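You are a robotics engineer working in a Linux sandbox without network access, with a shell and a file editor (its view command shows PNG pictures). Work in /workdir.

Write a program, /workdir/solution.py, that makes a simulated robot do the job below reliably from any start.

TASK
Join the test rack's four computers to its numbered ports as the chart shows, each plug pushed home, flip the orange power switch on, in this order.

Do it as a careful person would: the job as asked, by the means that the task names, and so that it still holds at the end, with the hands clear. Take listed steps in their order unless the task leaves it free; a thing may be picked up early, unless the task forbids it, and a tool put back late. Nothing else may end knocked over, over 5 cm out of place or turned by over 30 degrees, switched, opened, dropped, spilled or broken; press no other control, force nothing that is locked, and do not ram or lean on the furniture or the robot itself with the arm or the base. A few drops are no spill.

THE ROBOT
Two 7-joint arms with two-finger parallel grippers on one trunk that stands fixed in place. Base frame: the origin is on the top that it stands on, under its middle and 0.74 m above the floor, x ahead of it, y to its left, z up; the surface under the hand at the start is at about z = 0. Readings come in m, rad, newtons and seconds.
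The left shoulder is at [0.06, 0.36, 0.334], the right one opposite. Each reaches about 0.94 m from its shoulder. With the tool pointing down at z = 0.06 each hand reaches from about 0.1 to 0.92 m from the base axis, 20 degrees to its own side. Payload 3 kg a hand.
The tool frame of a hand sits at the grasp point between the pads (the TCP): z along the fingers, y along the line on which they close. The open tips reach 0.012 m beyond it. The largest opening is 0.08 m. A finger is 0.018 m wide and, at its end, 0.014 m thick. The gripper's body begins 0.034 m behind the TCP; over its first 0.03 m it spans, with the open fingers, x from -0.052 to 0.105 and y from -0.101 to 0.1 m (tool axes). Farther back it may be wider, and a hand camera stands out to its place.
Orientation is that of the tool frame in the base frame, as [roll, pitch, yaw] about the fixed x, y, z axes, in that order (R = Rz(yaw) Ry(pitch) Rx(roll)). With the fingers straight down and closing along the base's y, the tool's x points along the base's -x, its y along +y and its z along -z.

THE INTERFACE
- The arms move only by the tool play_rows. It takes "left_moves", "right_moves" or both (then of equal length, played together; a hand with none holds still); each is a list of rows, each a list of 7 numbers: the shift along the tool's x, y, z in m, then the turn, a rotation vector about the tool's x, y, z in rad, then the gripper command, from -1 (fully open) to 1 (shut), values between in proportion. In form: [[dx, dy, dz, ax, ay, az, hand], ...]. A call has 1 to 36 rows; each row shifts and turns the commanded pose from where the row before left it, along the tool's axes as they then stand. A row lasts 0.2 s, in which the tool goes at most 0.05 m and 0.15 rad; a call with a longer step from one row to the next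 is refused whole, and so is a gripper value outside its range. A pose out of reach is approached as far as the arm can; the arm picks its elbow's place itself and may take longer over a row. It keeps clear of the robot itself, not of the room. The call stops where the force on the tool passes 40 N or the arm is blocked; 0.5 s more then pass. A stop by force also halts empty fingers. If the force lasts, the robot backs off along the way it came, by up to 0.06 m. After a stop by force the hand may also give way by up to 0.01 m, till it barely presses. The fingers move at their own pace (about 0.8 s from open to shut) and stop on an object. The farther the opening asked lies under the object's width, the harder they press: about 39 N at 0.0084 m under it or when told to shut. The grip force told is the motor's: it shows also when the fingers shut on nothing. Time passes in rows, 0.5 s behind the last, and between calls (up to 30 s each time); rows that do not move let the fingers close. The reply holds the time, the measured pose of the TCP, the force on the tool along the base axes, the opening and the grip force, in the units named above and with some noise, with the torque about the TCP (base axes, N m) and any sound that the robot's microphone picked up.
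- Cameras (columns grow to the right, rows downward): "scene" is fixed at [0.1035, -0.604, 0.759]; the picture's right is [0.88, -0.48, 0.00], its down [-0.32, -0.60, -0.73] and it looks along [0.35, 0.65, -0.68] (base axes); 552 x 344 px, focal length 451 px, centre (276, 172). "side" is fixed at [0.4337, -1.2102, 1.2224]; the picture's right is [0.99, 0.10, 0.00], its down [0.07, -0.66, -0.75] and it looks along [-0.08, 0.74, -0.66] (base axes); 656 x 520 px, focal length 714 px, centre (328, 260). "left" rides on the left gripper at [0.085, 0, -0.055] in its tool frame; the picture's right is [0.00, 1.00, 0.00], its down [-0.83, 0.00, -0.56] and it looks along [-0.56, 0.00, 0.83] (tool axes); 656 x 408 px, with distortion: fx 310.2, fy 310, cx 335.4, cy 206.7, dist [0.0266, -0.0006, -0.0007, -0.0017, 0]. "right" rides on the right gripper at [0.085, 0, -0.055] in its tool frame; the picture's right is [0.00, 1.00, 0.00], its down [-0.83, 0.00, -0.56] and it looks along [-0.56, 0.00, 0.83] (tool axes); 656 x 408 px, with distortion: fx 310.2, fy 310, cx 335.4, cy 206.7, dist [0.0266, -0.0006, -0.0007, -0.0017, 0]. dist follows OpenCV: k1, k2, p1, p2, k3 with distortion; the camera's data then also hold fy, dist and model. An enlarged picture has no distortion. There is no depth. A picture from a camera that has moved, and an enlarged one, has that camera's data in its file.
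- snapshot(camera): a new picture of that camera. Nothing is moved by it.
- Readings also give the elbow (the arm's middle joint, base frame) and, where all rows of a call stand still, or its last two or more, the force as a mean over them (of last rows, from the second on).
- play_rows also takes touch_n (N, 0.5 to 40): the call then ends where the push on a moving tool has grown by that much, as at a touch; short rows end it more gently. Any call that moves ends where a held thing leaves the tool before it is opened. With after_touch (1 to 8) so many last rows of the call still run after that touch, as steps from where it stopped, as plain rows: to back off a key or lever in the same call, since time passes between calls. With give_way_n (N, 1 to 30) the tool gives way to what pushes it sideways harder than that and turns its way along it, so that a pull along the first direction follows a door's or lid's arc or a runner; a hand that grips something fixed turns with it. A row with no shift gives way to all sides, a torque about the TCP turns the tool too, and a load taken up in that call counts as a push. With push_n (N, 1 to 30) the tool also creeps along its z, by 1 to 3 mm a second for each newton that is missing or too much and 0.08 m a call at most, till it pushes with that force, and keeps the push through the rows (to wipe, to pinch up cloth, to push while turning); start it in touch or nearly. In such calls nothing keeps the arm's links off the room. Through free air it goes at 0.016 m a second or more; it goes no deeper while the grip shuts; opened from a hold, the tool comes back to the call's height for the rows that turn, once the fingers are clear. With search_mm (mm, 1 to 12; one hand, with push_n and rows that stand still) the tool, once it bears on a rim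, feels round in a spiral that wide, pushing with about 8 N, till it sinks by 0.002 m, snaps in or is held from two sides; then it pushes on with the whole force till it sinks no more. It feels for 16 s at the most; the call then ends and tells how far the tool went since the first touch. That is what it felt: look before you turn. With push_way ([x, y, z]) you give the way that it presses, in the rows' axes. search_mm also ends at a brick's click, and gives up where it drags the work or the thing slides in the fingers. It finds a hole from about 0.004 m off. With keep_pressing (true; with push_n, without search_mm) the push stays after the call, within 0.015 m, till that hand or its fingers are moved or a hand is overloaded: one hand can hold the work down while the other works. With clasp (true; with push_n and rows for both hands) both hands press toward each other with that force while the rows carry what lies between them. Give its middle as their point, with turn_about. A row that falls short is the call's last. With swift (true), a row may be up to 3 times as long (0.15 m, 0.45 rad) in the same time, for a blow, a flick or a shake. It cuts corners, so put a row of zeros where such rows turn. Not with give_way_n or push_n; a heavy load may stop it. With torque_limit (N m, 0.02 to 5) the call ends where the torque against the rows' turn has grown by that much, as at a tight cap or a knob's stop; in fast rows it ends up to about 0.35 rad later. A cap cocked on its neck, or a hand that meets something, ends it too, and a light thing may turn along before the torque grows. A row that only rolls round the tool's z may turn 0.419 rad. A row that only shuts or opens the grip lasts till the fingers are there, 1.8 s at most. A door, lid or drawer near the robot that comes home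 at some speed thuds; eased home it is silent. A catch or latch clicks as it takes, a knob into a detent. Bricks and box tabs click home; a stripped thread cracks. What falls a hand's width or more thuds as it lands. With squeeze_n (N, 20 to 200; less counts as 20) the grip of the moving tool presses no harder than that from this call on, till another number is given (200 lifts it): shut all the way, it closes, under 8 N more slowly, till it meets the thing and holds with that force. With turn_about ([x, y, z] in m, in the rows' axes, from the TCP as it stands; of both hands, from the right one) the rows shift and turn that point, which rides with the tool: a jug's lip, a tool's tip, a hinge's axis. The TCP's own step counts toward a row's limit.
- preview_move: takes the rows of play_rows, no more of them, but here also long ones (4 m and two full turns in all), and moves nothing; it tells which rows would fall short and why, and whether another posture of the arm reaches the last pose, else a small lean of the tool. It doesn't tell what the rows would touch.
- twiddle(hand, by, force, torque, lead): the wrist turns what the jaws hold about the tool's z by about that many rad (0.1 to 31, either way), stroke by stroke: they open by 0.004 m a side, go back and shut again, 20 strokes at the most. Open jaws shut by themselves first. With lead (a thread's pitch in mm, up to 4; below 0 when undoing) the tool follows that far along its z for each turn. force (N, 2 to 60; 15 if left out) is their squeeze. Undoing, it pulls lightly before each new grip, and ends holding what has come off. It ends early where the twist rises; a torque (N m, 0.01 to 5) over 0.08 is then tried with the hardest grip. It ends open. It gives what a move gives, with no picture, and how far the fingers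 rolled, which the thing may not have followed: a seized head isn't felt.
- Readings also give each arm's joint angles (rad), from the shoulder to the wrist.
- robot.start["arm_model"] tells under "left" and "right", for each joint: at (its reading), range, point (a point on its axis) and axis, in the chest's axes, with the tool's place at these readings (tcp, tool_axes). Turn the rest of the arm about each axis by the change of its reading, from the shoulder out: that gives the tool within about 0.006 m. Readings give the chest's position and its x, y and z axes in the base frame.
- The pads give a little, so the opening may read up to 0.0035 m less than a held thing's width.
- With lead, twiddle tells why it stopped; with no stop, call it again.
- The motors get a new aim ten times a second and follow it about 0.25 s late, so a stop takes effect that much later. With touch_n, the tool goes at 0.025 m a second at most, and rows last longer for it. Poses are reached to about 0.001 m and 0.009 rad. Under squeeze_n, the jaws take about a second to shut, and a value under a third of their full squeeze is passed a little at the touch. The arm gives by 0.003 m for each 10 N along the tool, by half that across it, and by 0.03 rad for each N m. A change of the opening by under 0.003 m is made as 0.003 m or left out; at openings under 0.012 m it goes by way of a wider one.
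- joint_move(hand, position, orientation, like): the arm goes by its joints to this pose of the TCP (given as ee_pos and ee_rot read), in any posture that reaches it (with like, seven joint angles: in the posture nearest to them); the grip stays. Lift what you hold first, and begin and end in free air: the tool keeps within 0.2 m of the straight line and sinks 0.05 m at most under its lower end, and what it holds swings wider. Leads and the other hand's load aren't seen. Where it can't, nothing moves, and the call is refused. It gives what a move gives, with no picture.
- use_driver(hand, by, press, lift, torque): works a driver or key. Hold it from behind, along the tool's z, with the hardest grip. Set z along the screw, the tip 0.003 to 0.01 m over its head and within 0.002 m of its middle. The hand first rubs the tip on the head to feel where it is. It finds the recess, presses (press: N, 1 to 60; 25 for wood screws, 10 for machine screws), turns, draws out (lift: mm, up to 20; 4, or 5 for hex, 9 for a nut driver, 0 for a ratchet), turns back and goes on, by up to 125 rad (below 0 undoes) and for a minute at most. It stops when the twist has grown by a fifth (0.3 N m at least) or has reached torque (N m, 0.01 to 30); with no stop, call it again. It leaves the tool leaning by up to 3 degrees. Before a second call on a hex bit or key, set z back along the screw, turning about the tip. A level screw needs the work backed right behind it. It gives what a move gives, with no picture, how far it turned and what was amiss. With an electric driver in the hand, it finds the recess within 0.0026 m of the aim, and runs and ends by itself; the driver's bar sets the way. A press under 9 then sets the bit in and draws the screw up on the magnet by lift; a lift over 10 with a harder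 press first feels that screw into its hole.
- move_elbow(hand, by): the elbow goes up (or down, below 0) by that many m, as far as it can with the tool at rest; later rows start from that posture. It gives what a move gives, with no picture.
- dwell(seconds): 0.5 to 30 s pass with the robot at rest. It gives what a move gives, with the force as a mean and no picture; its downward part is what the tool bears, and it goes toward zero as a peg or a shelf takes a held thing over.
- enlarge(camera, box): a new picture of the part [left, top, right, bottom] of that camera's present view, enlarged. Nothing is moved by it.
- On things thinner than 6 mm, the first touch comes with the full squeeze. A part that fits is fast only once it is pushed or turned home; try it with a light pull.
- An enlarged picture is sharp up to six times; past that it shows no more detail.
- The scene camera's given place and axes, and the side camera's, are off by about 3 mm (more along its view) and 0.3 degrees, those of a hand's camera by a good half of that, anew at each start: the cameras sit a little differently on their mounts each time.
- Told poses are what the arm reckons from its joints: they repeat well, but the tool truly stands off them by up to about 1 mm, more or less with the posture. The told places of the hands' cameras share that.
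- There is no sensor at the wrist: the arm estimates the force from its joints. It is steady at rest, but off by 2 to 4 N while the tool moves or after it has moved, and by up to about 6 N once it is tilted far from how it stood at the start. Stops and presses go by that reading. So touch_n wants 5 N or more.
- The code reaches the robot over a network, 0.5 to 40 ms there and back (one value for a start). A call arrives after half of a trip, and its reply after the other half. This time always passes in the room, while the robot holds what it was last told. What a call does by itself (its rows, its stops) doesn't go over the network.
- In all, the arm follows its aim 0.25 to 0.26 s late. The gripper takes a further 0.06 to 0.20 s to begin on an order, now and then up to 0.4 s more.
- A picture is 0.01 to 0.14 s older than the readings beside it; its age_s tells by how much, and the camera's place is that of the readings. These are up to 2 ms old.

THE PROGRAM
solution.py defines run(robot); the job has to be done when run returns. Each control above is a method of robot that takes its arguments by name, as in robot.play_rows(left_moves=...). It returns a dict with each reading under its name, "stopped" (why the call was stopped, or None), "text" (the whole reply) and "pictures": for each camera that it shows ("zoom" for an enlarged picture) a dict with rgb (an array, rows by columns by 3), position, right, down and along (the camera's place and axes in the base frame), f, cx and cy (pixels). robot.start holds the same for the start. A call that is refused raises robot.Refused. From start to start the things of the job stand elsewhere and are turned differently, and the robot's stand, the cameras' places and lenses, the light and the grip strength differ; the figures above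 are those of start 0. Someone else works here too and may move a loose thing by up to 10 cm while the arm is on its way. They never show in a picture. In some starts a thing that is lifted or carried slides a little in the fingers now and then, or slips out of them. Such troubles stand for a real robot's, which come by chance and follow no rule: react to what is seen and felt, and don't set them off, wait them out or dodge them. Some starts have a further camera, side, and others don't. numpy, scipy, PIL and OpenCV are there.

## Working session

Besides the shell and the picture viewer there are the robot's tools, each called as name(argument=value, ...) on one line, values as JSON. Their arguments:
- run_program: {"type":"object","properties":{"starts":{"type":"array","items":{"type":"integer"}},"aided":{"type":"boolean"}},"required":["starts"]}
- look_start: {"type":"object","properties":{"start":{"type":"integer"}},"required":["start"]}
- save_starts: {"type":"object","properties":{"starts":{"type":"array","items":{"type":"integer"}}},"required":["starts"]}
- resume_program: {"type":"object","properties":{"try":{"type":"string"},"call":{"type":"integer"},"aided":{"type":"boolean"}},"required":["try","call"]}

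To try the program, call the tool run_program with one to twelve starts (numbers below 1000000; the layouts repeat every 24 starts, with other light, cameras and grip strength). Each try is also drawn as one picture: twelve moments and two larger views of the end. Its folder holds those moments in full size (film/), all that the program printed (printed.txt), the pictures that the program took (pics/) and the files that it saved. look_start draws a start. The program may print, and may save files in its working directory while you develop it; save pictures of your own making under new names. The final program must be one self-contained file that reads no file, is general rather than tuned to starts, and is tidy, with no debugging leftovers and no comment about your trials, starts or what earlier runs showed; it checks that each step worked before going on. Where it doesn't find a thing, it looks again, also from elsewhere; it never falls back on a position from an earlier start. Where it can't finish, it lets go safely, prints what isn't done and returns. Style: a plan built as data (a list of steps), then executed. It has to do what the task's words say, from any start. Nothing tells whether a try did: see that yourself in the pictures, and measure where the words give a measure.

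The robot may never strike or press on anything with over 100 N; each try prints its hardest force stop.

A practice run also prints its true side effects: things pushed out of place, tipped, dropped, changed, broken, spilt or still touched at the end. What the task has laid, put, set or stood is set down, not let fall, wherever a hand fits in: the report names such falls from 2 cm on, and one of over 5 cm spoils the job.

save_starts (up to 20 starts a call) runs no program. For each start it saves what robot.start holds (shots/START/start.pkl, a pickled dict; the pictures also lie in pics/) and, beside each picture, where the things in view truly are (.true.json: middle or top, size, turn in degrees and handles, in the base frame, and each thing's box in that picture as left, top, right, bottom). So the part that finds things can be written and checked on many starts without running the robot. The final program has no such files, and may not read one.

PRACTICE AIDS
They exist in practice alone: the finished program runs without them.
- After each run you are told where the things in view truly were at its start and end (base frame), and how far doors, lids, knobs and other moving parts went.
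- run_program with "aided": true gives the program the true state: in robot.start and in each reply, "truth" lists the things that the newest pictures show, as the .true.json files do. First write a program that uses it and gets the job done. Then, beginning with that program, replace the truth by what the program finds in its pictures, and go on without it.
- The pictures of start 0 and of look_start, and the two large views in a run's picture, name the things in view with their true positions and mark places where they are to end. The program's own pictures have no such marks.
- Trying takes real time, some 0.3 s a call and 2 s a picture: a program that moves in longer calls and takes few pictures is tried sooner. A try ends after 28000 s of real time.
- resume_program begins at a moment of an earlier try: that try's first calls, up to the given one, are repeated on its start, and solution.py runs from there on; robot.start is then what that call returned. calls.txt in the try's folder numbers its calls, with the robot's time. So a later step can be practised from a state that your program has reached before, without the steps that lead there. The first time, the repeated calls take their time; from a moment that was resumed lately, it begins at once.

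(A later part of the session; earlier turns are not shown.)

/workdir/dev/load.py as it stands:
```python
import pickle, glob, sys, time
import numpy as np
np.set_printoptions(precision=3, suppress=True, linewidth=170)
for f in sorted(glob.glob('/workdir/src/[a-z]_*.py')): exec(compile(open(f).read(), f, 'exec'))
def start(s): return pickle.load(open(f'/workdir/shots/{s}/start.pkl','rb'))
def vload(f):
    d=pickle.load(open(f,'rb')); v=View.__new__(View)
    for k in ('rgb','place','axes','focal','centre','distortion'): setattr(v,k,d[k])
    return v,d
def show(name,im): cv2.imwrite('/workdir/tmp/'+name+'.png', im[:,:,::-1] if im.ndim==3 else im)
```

```bash
cd /workdir; sed -n 280,540p src/g_job.py; cat dev/log.py
```

```text
    def plug_in(self, colour, jack):
        for _ in range(7):
            if jack not in self.seated:
                self.bring(jack, *self.choose_plug(colour, jack))
        if jack not in self.seated:
            raise Trouble(f"the {colour} plug does not come to lie with its contacts up")

    def bring(self, jack, plug, plugs, way):
        """Take a plug to its jack and insert it; one whose contacts are not on top is turned over instead."""
        arm, postures, grasp = way
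        self.take(plug, *way)
        on_edge = arm.opening < FLAT_WIDTHS[0]
        held = None if on_edge else self.present(plug.colour, jack, grasp, postures[1])
        if held:
            self.insert(plug.colour, jack, *held)
            return
        spot = open_spot(plug, plugs, self.rack)
        self.set_down_at = self.set_down_at[0] + (spot - plug.place) * [1, 1, 0], self.set_down_at[1]
        plugs = self.loose_plugs([plug.colour])
        plug = min(plugs, key=lambda other: (other.colour != plug.colour, np.linalg.norm(other.place - spot)))
        if on_edge or plug.colour not in self.roll_sense:
            self.roll_sense[plug.colour] = self.contacts_side(plug)
        self.turn_over(plug, plugs, spot, self.roll_sense[plug.colour])

    def present(self, colour, jack, grasp, posture):
        """Hold the plug before its jack and see how it sits: its middle and axes, or None if it is rolled."""
        arm, axes, above_plug = self.arm, self.rack.axes, self.set_down_at[0][2] - PLUG_HEIGHT / 2
        arm.travel(*self.hand_at(jack, grasp, -STAND_OFF, CARRY_HEIGHT), self.room, slack=0.015, like=posture)
        arm.line(*self.hand_at(jack, grasp, -STAND_OFF, JACK_HEIGHT + above_plug))
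        arm.rest()
        middle = arm.place + (0.008 * np.sin(grasp.tilt) - grasp.ahead) * self.rack.inward - above_plug * UP
        view = arm.look_closer(middle, 300)
        held = held_plug(view, colour, middle, axes)
        if held is None and arm.opening > FLAT_WIDTHS[1]:
            return None
        if held is None and Sight(view).likeness(colour, middle[None], axes[None])[0] > 0.85:
            return (middle, axes) if shows_gold(view, middle, axes) else None
        if held is None or abs(held[0][2] - middle[2]) > 0.008:
            raise Trouble(f"the {colour} plug does not sit in the fingers as it should")
        return held

    def turn_over(self, plug, plugs, spot, sense):
        """Roll a plug a quarter turn, which twists its cable, and let it down as far rolled as the hand can."""
        heading = self.rack.heading
        way = self.best_way(plug, plugs, lambda grasp: (
            (raised(spot), grasp.axes(heading)) if grasp.ahead < 0.005 else None), [self.arms[sense > 0]])
        if not way:
            raise Trouble(f"the {plug.colour} plug cannot be turned over")
        arm, postures, grasp = way
        self.take(plug, *way)
        arm.travel(raised(spot), grasp.axes(heading), self.room, slack=0.015, like=postures[1])
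        for roll, gap in ((0.5, 0.05), (1.0, 0.035), (1.55, 0.03), (1.0, 0.03), (0.62, 0.025)):
            arm.line(*rolled_pose(spot, heading, grasp, sense * roll, gap))
        arm.line(arm.aim - 0.015 * UP, step=0.005, touch_n=8)
        self.set_down_at = None
        arm.set_opening(0.04)
        arm.line(arm.aim - 0.02 * arm.aim_axes[:, 2] + 0.03 * UP)
        arm.line(arm.aim + 0.02 * UP, grasp.axes(heading))

    def contacts_side(self, plug):
        """Look at one flank of a plug's nose: 1 if its contacts face left, else -1."""
        arm, poses = self.arm, []
        for side, heading in product((1, -1), (plug.heading, plug.heading + np.pi)):
            pose = plug.points(CONTACTS[0], 0.13 * side) + 0.055 * level(heading) + 0.12 * UP, tool_axes(heading, -0.42)
            poses.append((min((cost for cost, _ in arm.linkage.postures(*pose)), default=np.inf), side, pose))
        _, side, pose = min(poses, key=lambda item: item[0])
        arm.travel(*pose, self.room)
        view = arm.look_closer(plug.place, 180)
        return side if shows_gold(view, Sight(view).fit(plug).place - 0.003 * UP, turn(plug.heading * UP)) else -side

    def insert(self, colour, jack, middle, plug_axes):
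        """Line the held plug up with the jack and push it home; one that does not latch is drawn out again."""
        arm, rack = self.arm, self.rack
        nose = arm.axes.T @ (middle + NOSE_TIP * plug_axes[:, 0] - arm.place)
        error = turn_between(plug_axes, rack.axes)
        for share in np.linspace(1, 0, 11):
            axes = turn(share * error) @ arm.axes
            place = rack.jack(jack) - axes @ nose
            if ((1 - share) * np.linalg.norm(error) < 0.06
                    and Room(rack).clearance(place + SEATED_DEPTH * rack.inward, axes, PLUG_WIDTH) > 0):
                break
        else:
            raise Trouble(f"the {colour} plug sits badly in the fingers")
        arm.line(place - 0.02 * rack.inward, axes, step=0.01)
        arm.line(place - 0.005 * rack.inward, step=0.008)
        arm.latched = False
        arm.line(place + 0.004 * rack.inward, step=0.002, touch_n=7)
        if self.push_home(nose):
            self.seated[jack] = colour
            self.release()
            return
        for _ in range(3):
            if self.depth_of(nose) > -0.01:
                arm.line(arm.aim - (self.depth_of(nose) + 0.02) * rack.inward, step=0.002)
        if self.depth_of(nose) > -0.01:
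            self.seated[jack] = colour
            self.release()
        else:
            raise Trouble(f"the {colour} plug did not go home")

    def depth_of(self, nose):
        """How far a point that rides with the tool is behind the rack's face."""
        return self.rack.local(self.arm.place + self.arm.axes @ nose)[0]

    def push_home(self, nose):
        """Push the held plug, harder and rocking if need be; tells whether its latch has snapped in."""
        arm, rack = self.arm, self.rack
        inward = (arm.axes.T @ rack.inward).tolist()
        arm.rest(3, push_n=22, search_mm=4, push_way=inward)
        if not arm.latched:
            arm.rest(3, push_n=30, search_mm=5, push_way=inward)
        for axis, step in ((rack.left, 0.02), (UP, 0.01)):
            if not arm.latched and self.depth_of(nose) > 0.003:
                spin = step * arm.axes.T @ axis
                arm.play([[0, 0, 0, *(sign * spin).tolist(), arm.grip] for sign in [-1] * 4 + [1] * 8 + [-1] * 4],
                         push_n=24, push_way=inward, turn_about=nose.tolist())
                arm.rest(3, push_n=24, search_mm=1, push_way=inward)
        return arm.latched and self.depth_of(nose) > SEATED_DEPTH / 2

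    def release(self):
        """Open round a plug that sits in its jack, and leave it upward."""
        arm, self.set_down_at = self.arm, None
        arm.set_opening(0.018)
        arm.line(arm.aim + 0.022 * UP, step=0.008)
        arm.line(arm.aim - 0.025 * self.rack.inward + 0.005 * UP)

    def gaps(self):
        """For each filled jack, how far its plug is from being home; None where it does not show."""
        arm, rack, gaps = self.arm, self.rack, dict.fromkeys(self.seated)
        for depth, sideways, height in ((-0.11, 0, 0.19), (-0.06, 0.08, 0.2), (-0.06, -0.08, 0.2)):
            self.face_rack(depth, sideways, height)
            for jacks in (COMPUTER_JACKS[:2], PORT_JACKS, COMPUTER_JACKS[2:]):
                doubtful = [jack for jack in jacks if jack in gaps and (gaps[jack] is None or gaps[jack] > HOME_GAP)]
                if doubtful:
                    middle = rack.point(-0.015, JACK_SIDEWAYS[list(jacks)].mean(), JACK_HEIGHT)
                    sight = Sight(arm.look_closer(middle, 240))
                    seen = {jack: sight.standing_out(self.seated[jack], rack, jack) for jack in doubtful}
                    gaps.update({jack: gap for jack, gap in seen.items() if gap is not None})
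            if all(gap is not None and gap <= HOME_GAP for gap in gaps.values()):
                break
        return gaps

    def check_plugs(self):
        """See that every plug is home; push in again or plug in anew those that are not."""
        for colour, jacks in self.wiring.items():
            for jack in jacks:
                self.plug_in(colour, jack)
        for jack, gap in self.gaps().items():
            colour = self.seated[jack]
            if gap is None:
                del self.seated[jack]
                if any(plug.colour == colour and self.rack.local(plug.place)[0] < -0.03
                       for plug in self.loose_plugs([colour])):
                    raise Trouble(f"a {colour} plug has come out")
                self.seated[jack] = colour
            elif gap > HOME_GAP:
                self.push_again(jack, gap)
                raise Trouble(f"a {colour} plug was not home")

    def push_again(self, jack, gap):
        """Grip a plug that stands out of its jack, and push it home."""
        arm, rack = self.arm, self.rack
        nose = rack.point(SEATED_DEPTH - gap, JACK_SIDEWAYS[jack], JACK_HEIGHT)
        place, axes = nose - 0.026 * rack.inward + 0.0105 * UP, tool_axes(rack.heading, 0.05)
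        arm.set_opening(0.019)
        arm.travel(place + 0.03 * UP, axes, self.room)
        arm.line(place, step=0.003, touch_n=7)
        arm.set_opening(0)
        arm.latched = False
        try:
            self.push_home(arm.axes.T @ (nose - arm.place))
        finally:
            self.release()

    # The switch

    def spot_switch(self):
        """Depth and sideways place of the orange knob on the rack's top."""
        rack, size, scale = self.rack, (500, 160), 5e-4
        self.arm.travel(rack.point(-0.04, 0, 0.24), tool_axes(rack.heading, -0.1), self.room)
        self.arm.set_opening(0.08)
        view, middle = self.arm.look(), rack.point(0.04, 0, SWITCH_TOP - 0.005)
        top = view.flatten(view.rgb.astype(np.float32), middle, -rack.left, -rack.inward, size, scale)
        hue, saturation, _ = cv2.split(cv2.cvtColor(cv2.GaussianBlur(top, (0, 0), 2), cv2.COLOR_RGB2HSV))
        knob = np.argwhere((abs(hue - 26) < 14) & (saturation > 0.5))
        if len(knob) < 200:
            raise Trouble("the orange switch is not to be seen")
        row, column = (np.median(knob, 0) - np.array(size[::-1]) / 2) * scale
        return rack.local(middle - column * rack.left - row * rack.inward)[:2]

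    def switch_on(self):
        """Slide the orange switch over with the shut fingers, and see that it has gone over."""
        arm, rack = self.arm, self.rack
        depth, sideways = self.spot_switch()
        if depth < SWITCH_MIDWAY:
            arm.set_opening(0)
            arm.travel(rack.point(depth - 0.026, sideways, 0.135), tool_axes(rack.heading), self.room)
            arm.line(rack.point(depth - 0.024, sideways, RACK_TOP + 0.0155), step=0.008, touch_n=8)
            arm.line(arm.aim + 0.029 * rack.inward, step=0.003, touch_n=12)
            arm.line(arm.aim - 0.006 * rack.inward + 0.04 * UP)
            if self.spot_switch()[0] < SWITCH_MIDWAY:
                raise Trouble("the switch has not gone over")


@dataclass
class Step:
    name: str
    action: callable
    arguments: tuple = ()
    can_wait: bool = False


def preparation(job):
    return [Step("get ready", job.get_ready), Step("locate the rack", job.locate_rack),
            Step("read the chart", job.read_wiring)]


def patching(job):
    """All computers' ends first: a lead with a loose end stays out to the side, off the other plugs."""
    ends = [Step(f"plug the {colour} lead into its {end}", job.plug_in, (colour, jacks[number]))
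            for number, end in enumerate(("computer", "port")) for colour, jacks in job.wiring.items()]
    early = [replace(step, action=job.plug_in_early) for step in reversed(ends[2:4])]
    first_round = [replace(step, can_wait=True) for step in (*early, Step("make room", job.make_room), *ends)]
    return [*first_round, *ends, Step("check the plugs", job.check_plugs), Step("switch on", job.switch_on)]


def attempt(job, step):
    """Do one step, trying again after trouble; tells whether it was done."""
    for job.failures in range(ATTEMPTS):
        try:
            step.action(*step.arguments)
            return True
        except SETBACKS as trouble:
            print(f"{step.name}: {trouble}")
        try:
            job.let_go()
        except Trouble as trouble:
            print(f"letting go: {trouble}")
    return False


def execute(job, steps):
    """Do the steps in turn; returns those that are left undone."""
    for number, step in enumerate(steps):
        if not attempt(job, step) and not step.can_wait:
            return steps[number:]
    return []


def run(robot):
    job = Job(robot)
    undone = execute(job, preparation(job)) or execute(job, patching(job))
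    undone += execute(job, [Step("move the hand clear", job.park)])
    if undone:
        print("Not done:", "; ".join(step.name for step in undone))


# ---- development wrapper ----
import pickle, builtins, traceback
_LOG=open('log.txt','w'); _N=[0]; _print=builtins.print
def log(*a): _print(*a,file=_LOG,flush=True)
def print(*a): log('!!',*a); _print(*a)
def _truth(arm):
    T=arm.readings.get('truth') or []
    return ' '.join('%s(%.0f,%.0f,%.0f|%s,%s)'%(t['name'][0],*np.array(t['centre'])*1e3,'%.0f'%np.degrees(wrapped(np.radians((t['yaw'] or 0)+90))),t['tilt']) for t in sorted(T,key=lambda t:(t['name'],-t['centre'][0])) if 'plug' in t['name'])
_call=Arm.call
def call(self,control,**kw):
    try: r=_call(self,control,**kw)
    except Trouble as e: log('  REFUSED',self.side[0],e,np.round(kw.get('position',0),3),np.round(kw.get('like',0),2)); raise
    if control not in('snapshot','enlarge','preview_move'):
        ex=[l for l in r['text'].split('\n') if not l.startswith(('left_','right_','time','chest','left joints','right joints','stops so far','stopped'))]
        st=r['stopped'] or ''
        st='TOUCH' if 'as much as was asked' in st else st[:110] and 'STOP '+st[:110]
        log(f"  {r['time']:.0f} {self.side[0]} {control[:5]}",' '.join('%.1f'%v for v in self.place*1e3),'F',' '.join('%.0f'%v for v in self.force),'w%.1f'%(self.opening*1e3),
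              np.round(self.joints,1).tolist() if control=='joint_move' else '',st,*[e[:200] for e in ex])
    return r
Arm.call=call
def _keep(fn,tag):
    def f(self,*a,**k):
        view=fn(self,*a,**k); import sys; name=f'v{_N[0]:03d}_{sys._getframe(1).f_code.co_name}'; _N[0]+=1
        pickle.dump({'rgb':view.rgb,'place':view.place,'axes':view.axes,'focal':view.focal,'centre':view.centre,'distortion':view.distortion,
                 'side':self.side,'tcp':self.place,'tool':self.axes,'opening':self.opening,'truth':self.readings.get('truth'),'args':a,
                 'rack':_JOB and _JOB[0].rack and (_JOB[0].rack.origin,_JOB[0].rack.heading),'seated':_JOB and dict(_JOB[0].seated),'change':self.camera.change},open(name+'.pkl','wb'))
        log('  PIC',name,_truth(self)); return view
    return f
Arm.look=_keep(Arm.look,''); Arm.look_closer=_keep(Arm.look_closer,'')
_JOB=[]
def _fmt(x):
    if isinstance(x,Plug): return '%s(%.0f,%.0f|%.0f|%.2f)'%(x.colour[0],*x.place[:2]*1e3,np.degrees(x.heading),x.score)
    if isinstance(x,Grasp): return 'G(sk%.1f t%.2f r%.2f a%.0f o%.0f%s)'%(x.skew,x.tilt,x.roll,x.ahead*1e3,x.opening*1e3,' REV'*x.camera_ahead)
    if isinstance(x,Arm): return x.side
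    if isinstance(x,Stroke): return 'S(%.1f %s->%s top%d)'%(x.cost,(x.first[0]*1e3).round(),(x.last[0]*1e3).round(),x.on_top)
    if isinstance(x,Rack): return 'Rack(%.1f,%.1f,%.4f)'%(*x.origin[:2]*1e3,x.heading)
    if isinstance(x,(list,tuple)): return '['+' '.join(map(_fmt,x))+']'
    if isinstance(x,np.ndarray): return ('rot'+str(Rotation.from_matrix(x).as_rotvec().round(3)) if x.shape==(3,3) else str(x.round(4)) if x.size<=3 else '.')
    if isinstance(x,float): return '%.4f'%x
    if isinstance(x,np.bool_): return str(x)
    return str(x)[:60] if isinstance(x,(str,int,dict,type(None))) else '.'
def _trace(owner,name,args=True,result=True):
    fn=getattr(owner,name) if owner else globals()[name]
    def f(*a,**k):
        if owner is Job and not _JOB: _JOB.append(a[0])
        if args: log('>',name,*[_fmt(x)[:90] for x in a[1:] if not (isinstance(x,list) and x and isinstance(x[0],Plug))])
        r=fn(*a,**k)
        if result: log('<',name,_fmt(r))
        return r
    f.__name__=name
    setattr(owner,name,f) if owner else globals().__setitem__(name,f)
for _n in 'get_ready locate_rack read_wiring make_room shift draw_back plug_in take insert switch_on check_plugs push_again plug_in_early turn_over'.split():
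    if hasattr(Job,_n): _trace(Job,_n,True,False)
for _n in 'loose_plugs spot_switch carry contacts_side'.split():
    if hasattr(Job,_n): _trace(Job,_n,False,True)
for _n in 'held_plug find_rack fit_rack read_chart gold'.split(): _trace(None,_n,False,True)
_trace(Sight,'standing_out',False,True); _trace(Sight,'lies_on_top',False,True)
_run=run
def run(robot):
    try: _run(robot)
    except Exception: print(traceback.format_exc())
    if _JOB: log('END',_JOB[0].seated); _print('END',len(_JOB[0].seated),'seated, t=%.0f'%_JOB[0].arm.readings['time'])
```

```bash
cd /workdir; ls runs/032_start35 | head -20; grep -n "v07[3-9]\|v080" runs/032_start35/log.txt | head; awk '/v073/,/v080/' runs/032_start35/log.txt | cut -c1-260 | head -90
```

```text
calls.txt
film
film.png
log.txt
pics
printed.txt
solution.py
v000_locate_rack.pkl
v001_locate_rack.pkl
v002_locate_rack.pkl
v003_locate_rack.pkl
v004_read_wiring.pkl
v005_read_wiring.pkl
v006_read_wiring.pkl
v007_read_wiring.pkl
v008_loose_plugs.pkl
v009_loose_plugs.pkl
v010_loose_plugs.pkl
v011_take.pkl
v012_loose_plugs.pkl
626:  PIC v073_take b(404,-15,48|0,89) b(404,-81,48|0,90) g(405,81,48|0,90) g(178,80,6|160,90) r(404,281,48|0,89) r(202,221,6|-152,90) y(404,145,48|0,89) y(384,24,6|-86,90)
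638:  PIC v074_present b(404,-15,48|0,89) b(404,-81,48|0,90) g(405,81,48|0,90) g(178,80,6|160,90) r(404,280,48|1,89) r(359,16,49|-1,90) y(404,145,48|0,89) y(382,16,6|-70,90)
655:  PIC v075_loose_plugs b(404,-15,48|0,89) b(404,-81,48|0,90) g(405,81,48|0,90) g(178,80,6|160,90) r(404,17,48|-1,90) r(404,280,48|1,90) y(404,145,48|0,90) y(381,12,6|-75,90)
672:  PIC v076_loose_plugs b(404,-15,48|0,89) b(404,-81,48|0,90) g(405,81,48|0,90) g(178,80,6|160,90) r(404,280,48|1,90) r(403,18,47|-4,93) y(404,145,48|0,90) y(381,12,6|-76,90)
686:  PIC v077_loose_plugs b(404,-15,48|0,89) b(404,-81,48|0,90) g(405,81,48|0,90) g(178,80,6|160,90) r(404,280,48|1,90) r(402,18,47|-4,93) y(404,145,48|0,90) y(381,13,6|-77,90)
700:  PIC v078_loose_plugs b(404,-15,48|0,89) b(404,-81,48|0,90) g(405,81,48|0,90) g(178,80,6|160,90) r(404,280,48|1,90) r(400,19,47|-6,92) y(404,145,48|0,90) y(381,13,6|-77,90)
713:  PIC v079_loose_plugs b(404,-15,48|0,91) b(404,-81,48|0,90) g(405,81,48|0,90) g(163,100,6|148,90) r(404,281,48|1,90) r(301,16,14|-49,68) y(404,145,48|0,90) y(290,37,6|-111,90)
719:  PIC v080_take b(404,-15,48|0,91) b(404,-81,48|0,90) g(405,81,48|0,90) g(163,100,6|148,90) r(404,281,48|1,90) r(301,16,14|-49,68) y(404,145,48|0,90) y(290,37,6|-111,90)
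  PIC v073_take b(404,-15,48|0,89) b(404,-81,48|0,90) g(405,81,48|0,90) g(178,80,6|160,90) r(404,281,48|0,89) r(202,221,6|-152,90) y(404,145,48|0,89) y(384,24,6|-86,90)
  683 r play_ 208.4 223.6 46.8 F 1 -3 -2 w29.2  
  684 r play_ 207.9 223.5 30.6 F 3 -2 -0 w29.2  
  685 r play_ 207.9 223.7 16.4 F 1 -2 -0 w29.2  
  686 r play_ 207.9 223.7 16.6 F 1 -2 0 w13.2  
  688 r play_ 208.3 223.7 74.4 F 2 -2 -2 w13.2  
  690 r joint 245.0 171.4 79.9 F 1 -0 0 w13.2 [1.2, 0.6, 0.0, 1.8, 0.1, 1.2, 0.1] 
  691 r joint 281.6 120.6 78.4 F 1 -3 -2 w13.2 [1.4, 0.6, -0.2, 2.0, -0.1, 1.0, -0.4] 
  692 r joint 316.6 68.7 79.8 F 2 0 -1 w13.2 [1.6, 0.4, -0.5, 2.3, -0.4, 0.6, -0.9] 
  694 r joint 352.9 17.8 74.2 F 2 -1 -1 w13.2 [1.8, 0.5, -0.9, 2.6, -0.7, 0.0, -1.4] 
  695 r play_ 352.6 16.7 58.7 F 0 -1 0 w13.2  
  695 r play_ 352.6 16.6 58.8 F 0 -2 0 w13.2  
  PIC v074_present b(404,-15,48|0,89) b(404,-81,48|0,90) g(405,81,48|0,90) g(178,80,6|160,90) r(404,280,48|1,89) r(359,16,49|-1,90) y(404,145,48|0,89) y(382,16,6|-70,90)
< held_plug [[0.3598 0.016  0.0484] rot[-0.   -0.05 -0.  ]]
> insert red 6 [0.3598 0.016  0.0484] rot[-0.   -0.05 -0.  ]
  696 r play_ 364.7 18.2 58.8 F 4 -0 -2 w13.2  
  697 r play_ 379.3 17.8 58.7 F -1 -1 -1 w13.2  
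  699 r play_ 385.5 18.0 58.5 F 3 -1 -2 w13.2  TOUCH
  707 r play_ 391.4 17.1 61.6 F 1 -3 -2 w13.0  STOP stopped in row 3 (right hand): it sank and bears again, or is held from two sides; the commanded pose is now t the right tool went since the first touch: [0.0056, -0.0007, 0.0027]
  719 r play_ 392.7 17.6 62.4 F 1 -2 -1 w13.0  STOP stopped in row 3 (right hand): it sank and bears again, or is held from two sides; the commanded pose is now t the right tool went since the first touch: [0.0012, 0.0004, 0.0007]
  722 r play_ 393.8 17.7 60.8 F -24 -6 -1 w13.0  
  733 r play_ 399.0 17.0 58.4 F -3 -5 1 w13.0  STOP stopped in row 3 (right hand): it sank and bears again, or is held from two sides; the commanded pose is now t the right tool went since the first touch: [0.0051, -0.0007, -0.0021] heard: snap
  734 r play_ 399.2 17.0 58.4 F -0 -4 1 w18.0  
  735 r play_ 398.7 16.8 80.5 F 1 -2 1 w18.0  
  736 r play_ 374.7 16.9 85.9 F 2 -2 -2 w18.0  
> plug_in yellow 1
  738 r joint 344.5 41.4 208.5 F 3 -2 0 w18.0 [0.9, 0.0, 0.1, 2.4, -0.2, 0.8, -0.4] 
  740 r joint 315.0 64.7 270.1 F 2 -4 -2 w18.0 [0.3, 0.1, 0.6, 2.1, 0.3, 1.2, 0.8] 
  742 r play_ 315.0 64.9 270.1 F 2 -1 -2 w79.6  
  PIC v075_loose_plugs b(404,-15,48|0,89) b(404,-81,48|0,90) g(405,81,48|0,90) g(178,80,6|160,90) r(404,17,48|-1,90) r(404,280,48|1,90) y(404,145,48|0,90) y(381,12,6|-75,90)
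< loose_plugs [y(381,14|-76|0.87) g(178,80|160|0.92)]
> shift y(381,14|-76|0.87) .
> draw_back S(2.9 [396.  25.  22.]->[317.  25.  18.] top1) .
  744 r play_ 315.0 64.8 270.1 F 2 -1 -2 w0.0  
  746 r joint 345.2 45.0 202.1 F 3 -1 -2 w0.0 [0.9, 0.0, 0.1, 2.4, -0.1, 0.7, 1.0] 
  748 r joint 375.4 24.9 74.1 F -1 -4 -1 w0.0 [1.8, 0.6, -0.9, 2.5, -0.5, 0.0, 1.6] 
  750 r play_ 378.6 26.5 57.5 F -1 -4 4 w0.0  STOP stopped in row 4 (right hand): the force on the tool passed its limit at 43 N (the readings are from after the
  751 r play_ 378.3 27.1 58.8 F 1 -4 4 w0.0  TOUCH
  752 r play_ 378.5 26.7 57.6 F 0 -2 6 w0.0  
  753 r play_ 355.6 25.9 55.7 F 3 -0 0 w0.0  
  754 r play_ 359.3 25.6 60.0 F 2 -2 -2 w0.0  
  755 r play_ 358.6 25.9 73.1 F 3 -1 -2 w0.0  
  756 r joint 347.9 35.7 167.7 F 2 -1 -1 w0.0 [1.6, 0.1, -0.6, 2.5, -0.3, 0.4, 1.3] 
  758 r joint 336.7 45.4 201.5 F 1 -2 -2 w0.0 [1.2, 0.0, -0.2, 2.4, -0.0, 0.7, 1.0] 
  760 r joint 315.1 65.2 270.1 F 1 -2 -2 w0.0 [0.2, 0.1, 0.7, 2.1, 0.3, 1.2, 0.8] 
  762 r play_ 315.2 65.2 270.0 F 1 -2 -2 w80.0  
  PIC v076_loose_plugs b(404,-15,48|0,89) b(404,-81,48|0,90) g(405,81,48|0,90) g(178,80,6|160,90) r(404,280,48|1,90) r(403,18,47|-4,93) y(404,145,48|0,90) y(381,12,6|-76,90)
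< loose_plugs [y(381,13|-78|0.90) g(178,80|160|0.93)]
> shift y(381,13|-78|0.90) .
> draw_back S(2.4 [395.  24.  22.]->[315.  24.  18.] top0) .
  764 r play_ 315.2 65.2 270.0 F 1 -2 -2 w0.0  
  766 r joint 345.6 44.4 202.4 F 2 -2 -2 w0.0 [0.9, 0.0, 0.1, 2.4, -0.1, 0.7, 1.0] 
  768 r joint 375.9 24.6 74.1 F 1 -2 -3 w0.0 [1.9, 0.6, -0.9, 2.5, -0.5, 0.0, 1.6] 
  770 r play_ 379.3 25.4 57.8 F -1 -1 5 w0.0  STOP stopped in row 4 (right hand): the force on the tool passed its limit at 66 N (the readings are from after the
  771 r play_ 379.1 25.6 59.5 F -0 -3 4 w0.0  TOUCH
!! plug the yellow lead into its computer: something is in the fingers' way
  772 r play_ 378.9 24.4 72.2 F 2 -2 0 w0.0  
> plug_in yellow 1
  774 r joint 285.1 -35.5 270.0 F 3 -3 -1 w0.0 [0.9, -0.2, -0.1, 2.5, 0.3, 1.2, 0.7] 
  776 r play_ 284.9 -35.3 270.5 F 4 -2 -1 w80.0  
  PIC v077_loose_plugs b(404,-15,48|0,89) b(404,-81,48|0,90) g(405,81,48|0,90) g(178,80,6|160,90) r(404,280,48|1,90) r(402,18,47|-4,93) y(404,145,48|0,90) y(381,13,6|-77,90)
< loose_plugs [y(381,13|-74|0.89) g(179,80|160|0.94)]
> shift y(381,13|-74|0.89) .
> draw_back S(3.0 [396.  24.  22.]->[317.  24.  18.] top1) .
  778 r play_ 284.9 -35.3 270.4 F 4 -2 -1 w0.0  
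  781 r joint 375.9 23.2 73.6 F 1 -4 0 w0.0 [1.9, 0.6, -0.9, 2.5, -0.5, -0.0, 1.6] 
  783 r play_ 379.8 25.3 58.1 F 1 -2 4 w0.0  STOP stopped in row 4 (right hand): the force on the tool passed its limit at 44 N (the readings are from after the
  784 r play_ 379.6 25.0 59.3 F -1 -3 5 w0.0  TOUCH
  785 r play_ 379.7 25.2 58.4 F 1 -3 6 w0.0  
  786 r play_ 355.8 25.0 56.0 F 3 -4 1 w0.0  
  787 r play_ 359.9 24.0 59.7 F 0 -3 0 w0.0  
  788 r play_ 359.5 24.3 72.9 F 1 -3 -2 w0.0  
  790 r joint 284.8 -35.0 270.6 F 1 -3 -0 w0.0 [0.9, -0.2, -0.1, 2.5, 0.3, 1.2, 0.7] 
  792 r play_ 284.9 -34.9 270.5 F 1 -3 -0 w79.6  
  PIC v078_loose_plugs b(404,-15,48|0,89) b(404,-81,48|0,90) g(405,81,48|0,90) g(178,80,6|160,90) r(404,280,48|1,90) r(400,19,47|-6,92) y(404,145,48|0,90) y(381,13,6|-77,90)
< loose_plugs [y(381,13|-75|0.89) g(178,80|160|0.93)]
> shift y(381,13|-75|0.89) .
> draw_back S(3.0 [395.  24.  22.]->[316.  24.  18.] top1) .
  794 r play_ 284.9 -34.9 270.4 F 1 -3 -0 w0.0  
  797 r joint 375.2 24.6 74.1 F 3 -3 -1 w0.0 [1.9, 0.6, -0.9, 2.5, -0.5, 0.0, 1.6] 
  798 r play_ 380.8 26.9 48.3 F 2 -1 -1 w0.0  STOP stopped in row 4 (right hand): the force on the tool passed its limit at 286 N (the readings are from after th heard: pop
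  802 r play_ 394.4 23.8 21.3 F -2 -1 2 w0.0  
  806 r play_ 315.6 24.2 17.1 F 2 -3 -0 w0.0  
  806 r play_ 319.8 23.1 21.5 F 0 -2 -2 w0.0  
  808 r play_ 319.6 23.3 73.8 F -0 -1 -1 w0.0  
  810 r joint 284.8 -35.0 270.2 F 0 -4 -0 w0.0 [1.0, -0.2, -0.1, 2.5, 0.3, 1.2, 0.7] 
  811 r play_ 285.1 -35.1 270.2 F 0 -3 -1 w80.0  
  PIC v079_loose_plugs b(404,-15,48|0,91) b(404,-81,48|0,90) g(405,81,48|0,90) g(163,100,6|148,90) r(404,281,48|1,90) r(301,16,14|-49,68) y(404,145,48|0,90) y(290,37,6|-111,90)
< loose_plugs [y(298,49|47|0.74) g(163,100|148|0.94)]
> shift y(298,49|47|0.74) .
```

```bash
cd /workdir; cat dev/vm.py; ls runs/032_start35/*.pkl | xargs -n1 basename | tr '\n' ' '
```

```text
import sys
exec(open('/workdir/dev/load.py').read())
import os
if os.path.exists("/workdir/tmp/"+sys.argv[1]+".png"): os.remove("/workdir/tmp/"+sys.argv[1]+".png")
out=sys.argv[1]; cols=int(sys.argv[2]); ims=[]
for f in sys.argv[3:]:
    v,d=vload(f); im=cv2.resize(v.rgb,(656,408)).copy(); cv2.putText(im,f.split('/')[-2][3:]+' '+f.split('/')[-1][:-4],(5,18),0,0.55,(255,255,255),1); ims.append(im)
while len(ims)%cols: ims.append(ims[0]*0)
show(out,np.vstack([np.hstack(ims[i:i+cols]) for i in range(0,len(ims),cols)]))
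v000_locate_rack.pkl v001_locate_rack.pkl v002_locate_rack.pkl v003_locate_rack.pkl v004_read_wiring.pkl v005_read_wiring.pkl v006_read_wiring.pkl v007_read_wiring.pkl v008_loose_plugs.pkl v009_loose_plugs.pkl v010_loose_plugs.pkl v011_take.pkl v012_loose_plugs.pkl v013_loose_plugs.pkl v014_take.pkl v015_loose_plugs.pkl v016_loose_plugs.pkl v017_loose_plugs.pkl v018_take.pkl v019_loose_plugs.pkl v020_take.pkl v021_loose_plugs.pkl v022_take.pkl v023_loose_plugs.pkl v024_loose_plugs.pkl v025_loose_plugs.pkl v026_loose_plugs.pkl v027_loose_plugs.pkl v028_loose_plugs.pkl v029_loose_plugs.pkl v030_loose_plugs.pkl v031_loose_plugs.pkl v032_loose_plugs.pkl v033_loose_plugs.pkl v034_take.pkl v035_present.pkl v036_loose_plugs.pkl v037_take.pkl v038_loose_plugs.pkl v039_loose_plugs.pkl v040_take.pkl v041_loose_plugs.pkl v042_take.pkl v043_loose_plugs.pkl v044_take.pkl v045_loose_plugs.pkl v046_take.pkl v047_loose_plugs.pkl v048_loose_plugs.pkl v049_take.pkl v050_loose_plugs.pkl v051_take.pkl v052_loose_plugs.pkl v053_loose_plugs.pkl v054_take.pkl v055_present.pkl v056_loose_plugs.pkl v057_take.pkl v058_loose_plugs.pkl v059_take.pkl v060_present.pkl v061_loose_plugs.pkl v062_take.pkl v063_present.pkl v064_loose_plugs.pkl v065_loose_plugs.pkl v066_take.pkl v067_loose_plugs.pkl v068_take.pkl v069_present.pkl v070_loose_plugs.pkl v071_take.pkl v072_loose_plugs.pkl v073_take.pkl v074_present.pkl v075_loose_plugs.pkl v076_loose_plugs.pkl v077_loose_plugs.pkl v078_loose_plugs.pkl v079_loose_plugs.pkl v080_take.pkl v081_loose_plugs.pkl v082_take.pkl v083_loose_plugs.pkl v084_take.pkl v085_loose_plugs.pkl v086_loose_plugs.pkl v087_take.pkl 
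```

```bash
cd /workdir; R=runs/032_start35; python dev/vm.py m 3 $R/v008_* $R/v009_* $R/v010_* $R/v012_* $R/v013_* $R/v015_* $R/v016_* $R/v019_* $R/v021_* $R/v023_* $R/v036_* $R/v039_*; grep -v "^  [0-9]" $R/log.txt | cut -c1-230 | sed -n 14,120p
```

```text
< read_chart {'red': (0, 6), 'yellow': (1, 2), 'green': (9, 4), 'blue': (
> plug_in_early red 0
  PIC v008_loose_plugs b(378,17,6|74,90) b(334,50,6|70,87) g(233,90,6|119,90) g(194,70,6|120,90) r(260,162,6|-114,90) r(219,190,6|-114,90) y(361,160,6|-85,90) y(318,158,6|-83,88)
< loose_plugs [b(378,16|75|0.97) y(361,160|-86|0.95) b(335,50|71|0.97) y(319,158|-82|0.91) r(260,162|-114|0.94) g(234,90|119|0.92) r(220,191|-114|0.94) g(195,70|120|0.92)]
< lies_on_top False
> plug_in_early green 9
  PIC v009_loose_plugs b(378,17,6|74,90) b(334,50,6|70,87) g(233,90,6|119,90) g(194,70,6|120,90) r(260,162,6|-114,90) r(219,190,6|-114,90) y(361,160,6|-85,90) y(318,158,6|-83,88)
< loose_plugs [b(378,16|75|0.98) y(361,160|-84|0.92) b(334,49|71|0.97) y(318,158|-82|0.92) r(260,162|-114|0.95) g(233,90|118|0.93) r(219,190|-115|0.94) g(194,70|121|0.93)]
< lies_on_top False
> make_room
  PIC v010_loose_plugs b(378,17,6|74,90) b(334,50,6|70,87) g(233,90,6|119,90) g(194,70,6|120,90) r(260,162,6|-114,90) r(219,190,6|-114,90) y(361,160,6|-85,90) y(318,158,6|-83,88)
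< loose_plugs [b(378,16|75|0.97) y(361,160|-88|0.92) b(334,50|71|0.97) y(319,158|-82|0.92) r(260,162|-114|0.95) g(233,90|119|0.93) r(219,190|-114|0.94) g(194,70|121|0.93)]
> shift b(378,16|75|0.97)
> shift b(334,50|71|0.97) . [b(378,16|75|0.97)]
> shift g(233,90|119|0.93) . [b(378,16|75|0.97) b(334,50|71|0.97)]
> take g(233,90|119|0.93) right [. .] G(sk0.0 t0.05 r0.00 a-3 o25)
  PIC v011_take b(378,17,6|74,90) b(334,50,6|70,87) g(233,90,6|119,90) g(194,70,6|120,90) r(260,162,6|-114,90) r(219,190,6|-114,90) y(361,160,6|-85,90) y(318,158,6|-83,88)
< carry True
  PIC v012_loose_plugs b(378,17,6|74,90) b(334,48,6|73,88) g(197,120,6|120,90) g(177,85,6|113,90) r(260,162,6|-114,90) r(219,190,6|-114,90) y(361,160,6|-85,90) y(318,158,6|-83,88)
< loose_plugs [b(379,17|74|0.97) y(362,160|-85|0.92) b(334,48|73|0.97) y(319,158|-82|0.93) r(260,162|-114|0.95) r(220,191|-114|0.95) g(197,121|120|0.94) g(177,86|113|0.93)]
> shift b(379,17|74|0.97)
> shift b(334,48|73|0.97) . [b(379,17|74|0.97)]
> draw_back S(0.8 [354.  42.  20.]->[314.  50.  18.] top0) .
  PIC v013_loose_plugs b(379,17,6|73,90) b(298,56,6|89,88) g(197,120,6|120,90) g(175,87,6|115,90) r(260,162,6|-114,90) r(219,190,6|-114,90) y(361,160,6|-85,90) y(318,158,6|-83,88)
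< loose_plugs [b(378,17|73|0.97) y(361,161|-87|0.95) y(319,158|-82|0.91) b(298,56|90|0.97) r(260,162|-115|0.95) r(219,191|-114|0.94) g(197,121|120|0.93) g(176,88|114|0.93)]
> shift b(378,17|73|0.97)
> shift b(298,56|90|0.97) . [b(378,17|73|0.97)]
> take b(298,56|90|0.97) right [. .] G(sk0.0 t0.05 r0.00 a-3 o25)
  PIC v014_take b(379,17,6|73,90) b(298,56,6|89,88) g(197,120,6|120,90) g(175,87,6|115,90) r(260,162,6|-114,90) r(219,190,6|-114,90) y(361,160,6|-85,90) y(318,158,6|-83,88)
< carry True
  PIC v015_loose_plugs b(391,33,6|55,90) b(257,93,6|88,87) g(197,119,6|119,90) g(167,98,6|110,90) r(260,162,6|-114,90) r(219,190,6|-114,90) y(361,160,6|-85,90) y(318,158,6|-83,88)
< loose_plugs [b(390,32|55|0.97) y(362,160|-84|0.95) y(319,158|-83|0.95) r(260,162|-114|0.94) b(258,92|88|0.96) r(220,190|-114|0.94) g(197,119|120|0.94) g(168,98|111|0.93)]
> shift b(390,32|55|0.97)
> draw_back S(6.8 [392.  21.  22.]->[316.  36.  18.] top1) .
  PIC v016_loose_plugs b(374,37,6|58,90) b(257,93,6|88,88) g(197,119,6|119,90) g(167,98,6|110,90) r(260,162,6|-114,90) r(219,190,6|-114,90) y(361,160,6|-85,90) y(318,158,6|-83,88)
< loose_plugs [b(374,37|58|0.97) y(360,160|-87|0.95) y(318,158|-81|0.91) r(259,162|-114|0.94) b(257,92|88|0.96) r(219,191|-115|0.94) g(197,119|120|0.94) g(167,98|110|0.93)]
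> shift b(374,37|58|0.97)
> draw_back S(2.0 [393.  31.  22.]->[315.  47.  18.] top0) .
  PIC v017_loose_plugs b(302,68,6|90,90) b(257,93,6|88,88) g(197,119,6|119,90) g(167,98,6|110,90) r(260,162,6|-114,90) r(219,190,6|-114,90) y(361,160,6|-85,90) y(318,158,6|-83,88)
< loose_plugs [y(361,160|-84|0.92) y(318,158|-82|0.93) b(302,67|89|0.97) r(259,161|-114|0.94) b(257,92|88|0.96) r(219,190|-115|0.94) g(197,119|120|0.94) g(167,98|110|0.93)]
> shift y(361,160|-84|0.92)
> shift y(318,158|-82|0.93) . [y(361,160|-84|0.92)]
> shift r(259,161|-114|0.94) . [y(361,160|-84|0.92) y(318,158|-82|0.93)]
> take r(259,161|-114|0.94) right [. .] G(sk0.0 t0.05 r0.00 a-3 o25)
  PIC v018_take b(302,68,6|90,90) b(257,93,6|88,88) g(197,119,6|119,90) g(167,98,6|110,90) r(260,162,6|-114,90) r(219,190,6|-114,90) y(361,160,6|-85,90) y(318,158,6|-83,88)
< carry True
  PIC v019_loose_plugs b(302,68,6|90,90) b(258,92,6|89,88) g(184,108,6|130,90) g(168,97,6|111,91) r(188,41,11|-108,89) r(171,142,6|-50,90) y(364,143,6|-32,90) y(320,124,6|-38,88)
< loose_plugs [y(364,143|-33|0.98) y(320,125|-37|0.97) b(302,67|90|0.97) b(257,92|89|0.96) r(188,41|-108|0.99) g(183,109|131|0.89) r(171,142|-50|0.97) g(168,98|111|0.91)]
> shift y(364,143|-33|0.98)
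< carry False
> shift y(320,125|-37|0.97) . [y(364,143|-33|0.98)]
> take y(320,125|-37|0.97) right [. .] G(sk0.0 t0.05 r0.00 a-3 o25)
  PIC v020_take b(302,68,6|90,90) b(258,92,6|89,88) g(184,108,6|130,90) g(168,97,6|111,91) r(188,41,11|-108,89) r(171,142,6|-50,90) y(364,143,6|-32,90) y(320,124,6|-38,88)
< carry True
  PIC v021_loose_plugs b(316,70,6|81,90) b(259,91,6|87,88) g(172,98,6|139,90) g(155,92,6|123,92) r(182,39,11|-129,92) r(175,135,6|-114,90) y(403,29,6|-66,90) y(297,4,8|-75,91)
< loose_plugs [y(403,30|-65|0.99) b(316,70|80|0.97) y(297,4|-78|0.94) b(259,91|86|0.96) r(181,39|-129|0.98) r(175,135|-114|0.95) g(171,98|141|0.93) g(155,92|123|0.88)]
> shift y(403,30|-65|0.99)
> shift b(316,70|80|0.97)
> take b(316,70|80|0.97) right [. .] G(sk0.0 t0.25 r-0.12 a-3 o25)
  PIC v022_take b(316,70,6|81,90) b(259,91,6|87,88) g(172,98,6|139,90) g(155,92,6|123,92) r(182,39,11|-129,92) r(175,135,6|-114,90) y(403,29,6|-66,90) y(297,4,8|-75,91)
< carry True
  PIC v023_loose_plugs b(300,71,8|82,80) b(259,91,6|86,88) g(172,98,6|139,90) g(155,92,6|123,92) r(182,39,11|-130,92) r(175,135,6|-117,90) y(403,29,6|-66,90) y(293,4,6|-77,90)
< loose_plugs [y(404,29|-67|0.99) b(301,71|82|0.97) y(294,4|-75|0.70) b(260,91|85|0.96) r(181,39|-130|0.98) r(176,135|-117|0.95) g(172,98|141|0.93) g(155,92|124|0.89)]
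> shift y(404,29|-67|0.99)
!! make room: the fingers cannot get at a yellow plug
> make_room
  PIC v024_loose_plugs b(300,71,8|82,80) b(259,91,6|86,88) g(172,98,6|139,90) g(155,92,6|123,92) r(182,39,11|-130,92) r(175,135,6|-117,90) y(403,29,6|-66,90) y(293,4,6|-77,90)
< loose_plugs [y(404,30|-66|0.98) b(301,72|83|0.93) y(294,4|-75|0.72) b(260,91|86|0.94) r(182,41|-131|0.97) r(176,136|-117|0.92) g(173,98|140|0.92) g(156,92|122|0.91)]
> shift y(404,30|-66|0.98)
!! make room: the fingers cannot get at a yellow plug
> make_room
  PIC v025_loose_plugs b(300,71,8|82,80) b(259,91,6|86,88) g(172,98,6|139,90) g(155,92,6|123,92) r(182,39,11|-130,92) r(175,135,6|-117,90) y(403,29,6|-66,90) y(293,4,6|-77,90)
< loose_plugs [y(403,30|-65|0.99) b(300,70|84|0.97) y(288,14|126|0.66) b(259,90|85|0.97) r(182,38|-129|0.98) r(175,135|-117|0.97) g(172,97|141|0.91) g(155,92|124|0.86)]
> shift y(403,30|-65|0.99)
!! make room: the fingers cannot get at a yellow plug
> make_room
  PIC v026_loose_plugs b(300,71,8|82,80) b(259,91,6|86,88) g(172,98,6|139,90) g(155,92,6|123,92) r(182,39,11|-130,92) r(175,135,6|-117,90) y(403,29,6|-66,90) y(293,4,6|-77,90)
< loose_plugs [y(404,30|-66|0.99) b(300,71|81|0.95) y(287,16|125|0.72) b(259,91|86|0.96) r(180,39|-130|0.98) r(175,135|-117|0.94) g(171,98|141|0.93) g(162,77|-77|0.71)]
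> shift y(404,30|-66|0.99)
!! make room: the fingers cannot get at a yellow plug
> make_room
  PIC v027_loose_plugs b(300,71,8|82,80) b(259,91,6|86,88) g(172,98,6|139,90) g(155,92,6|123,92) r(182,39,11|-130,92) r(175,135,6|-117,90) y(403,29,6|-66,90) y(293,4,6|-77,90)
< loose_plugs [y(403,30|-65|0.99) b(300,71|83|0.97) y(288,15|126|0.70) b(259,91|86|0.96) r(181,39|-130|0.98) r(175,135|-117|0.94) g(172,97|141|0.92) g(155,91|123|0.88)]
> shift y(403,30|-65|0.99)
!! make room: the fingers cannot get at a yellow plug
> plug_in yellow 1
  PIC v028_loose_plugs b(300,71,8|82,80) b(259,91,6|86,88) g(172,98,6|139,90) g(155,92,6|123,92) r(182,39,11|-130,92) r(175,135,6|-117,90) y(403,29,6|-66,90) y(293,4,6|-77,90)
< loose_plugs [y(403,30|-65|0.99) b(300,71|83|0.97) y(288,15|126|0.69) b(259,91|86|0.96) r(181,39|-130|0.98) r(175,135|-117|0.94) g(172,98|140|0.93) g(155,91|123|0.88)]
> shift y(403,30|-65|0.99) .
!! plug the yellow lead into its computer: the hand cannot take a yellow plug
> plug_in yellow 1
  PIC v029_loose_plugs b(300,71,8|82,80) b(259,91,6|86,88) g(172,98,6|139,90) g(155,92,6|123,92) r(182,39,11|-130,92) r(175,135,6|-117,90) y(403,29,6|-66,90) y(293,4,6|-77,90)
< loose_plugs [y(404,30|-64|0.98) b(301,73|83|0.92) y(288,16|127|0.66) b(259,91|86|0.95) r(182,41|-131|0.96) r(175,135|-117|0.92) g(172,98|140|0.92) g(156,92|122|0.91)]
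> shift y(404,30|-64|0.98) .
!! plug the yellow lead into its computer: the hand cannot take a yellow plug
> plug_in yellow 1
  PIC v030_loose_plugs b(300,71,8|82,80) b(259,91,6|86,88) g(172,98,6|139,90) g(155,92,6|123,92) r(182,39,11|-130,92) r(175,135,6|-117,90) y(403,29,6|-66,90) y(293,4,6|-77,90)
< loose_plugs [y(404,30|-62|0.99) b(300,71|84|0.97) y(288,13|127|0.66) b(259,90|86|0.97) r(182,37|-128|0.99) r(175,135|-117|0.96) g(171,98|141|0.91) g(155,91|125|0.87)]
> shift y(404,30|-62|0.99) .
!! plug the yellow lead into its computer: the hand cannot take a yellow plug
> plug_in yellow 1
  PIC v031_loose_plugs b(300,71,8|82,80) b(259,91,6|86,88) g(172,98,6|139,90) g(155,92,6|123,92) r(182,39,11|-130,92) r(175,135,6|-117,90) y(403,29,6|-66,90) y(293,4,6|-77,90)
< loose_plugs [y(403,31|-65|0.99) y(302,224|170|0.64) b(300,72|81|0.95) b(259,91|86|0.96) r(180,40|-130|0.98) g(179,89|-58|0.80) r(175,136|-118|0.94) g(162,95|102|0.79)]
> shift y(403,31|-65|0.99) .
!! plug the yellow lead into its computer: the hand cannot take a yellow plug
> plug_in yellow 1
  PIC v032_loose_plugs b(300,71,8|82,80) b(259,91,6|86,88) g(172,98,6|139,90) g(155,92,6|123,92) r(182,39,11|-130,92) r(175,135,6|-117,90) y(403,29,6|-66,90) y(293,4,6|-77,90)
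```

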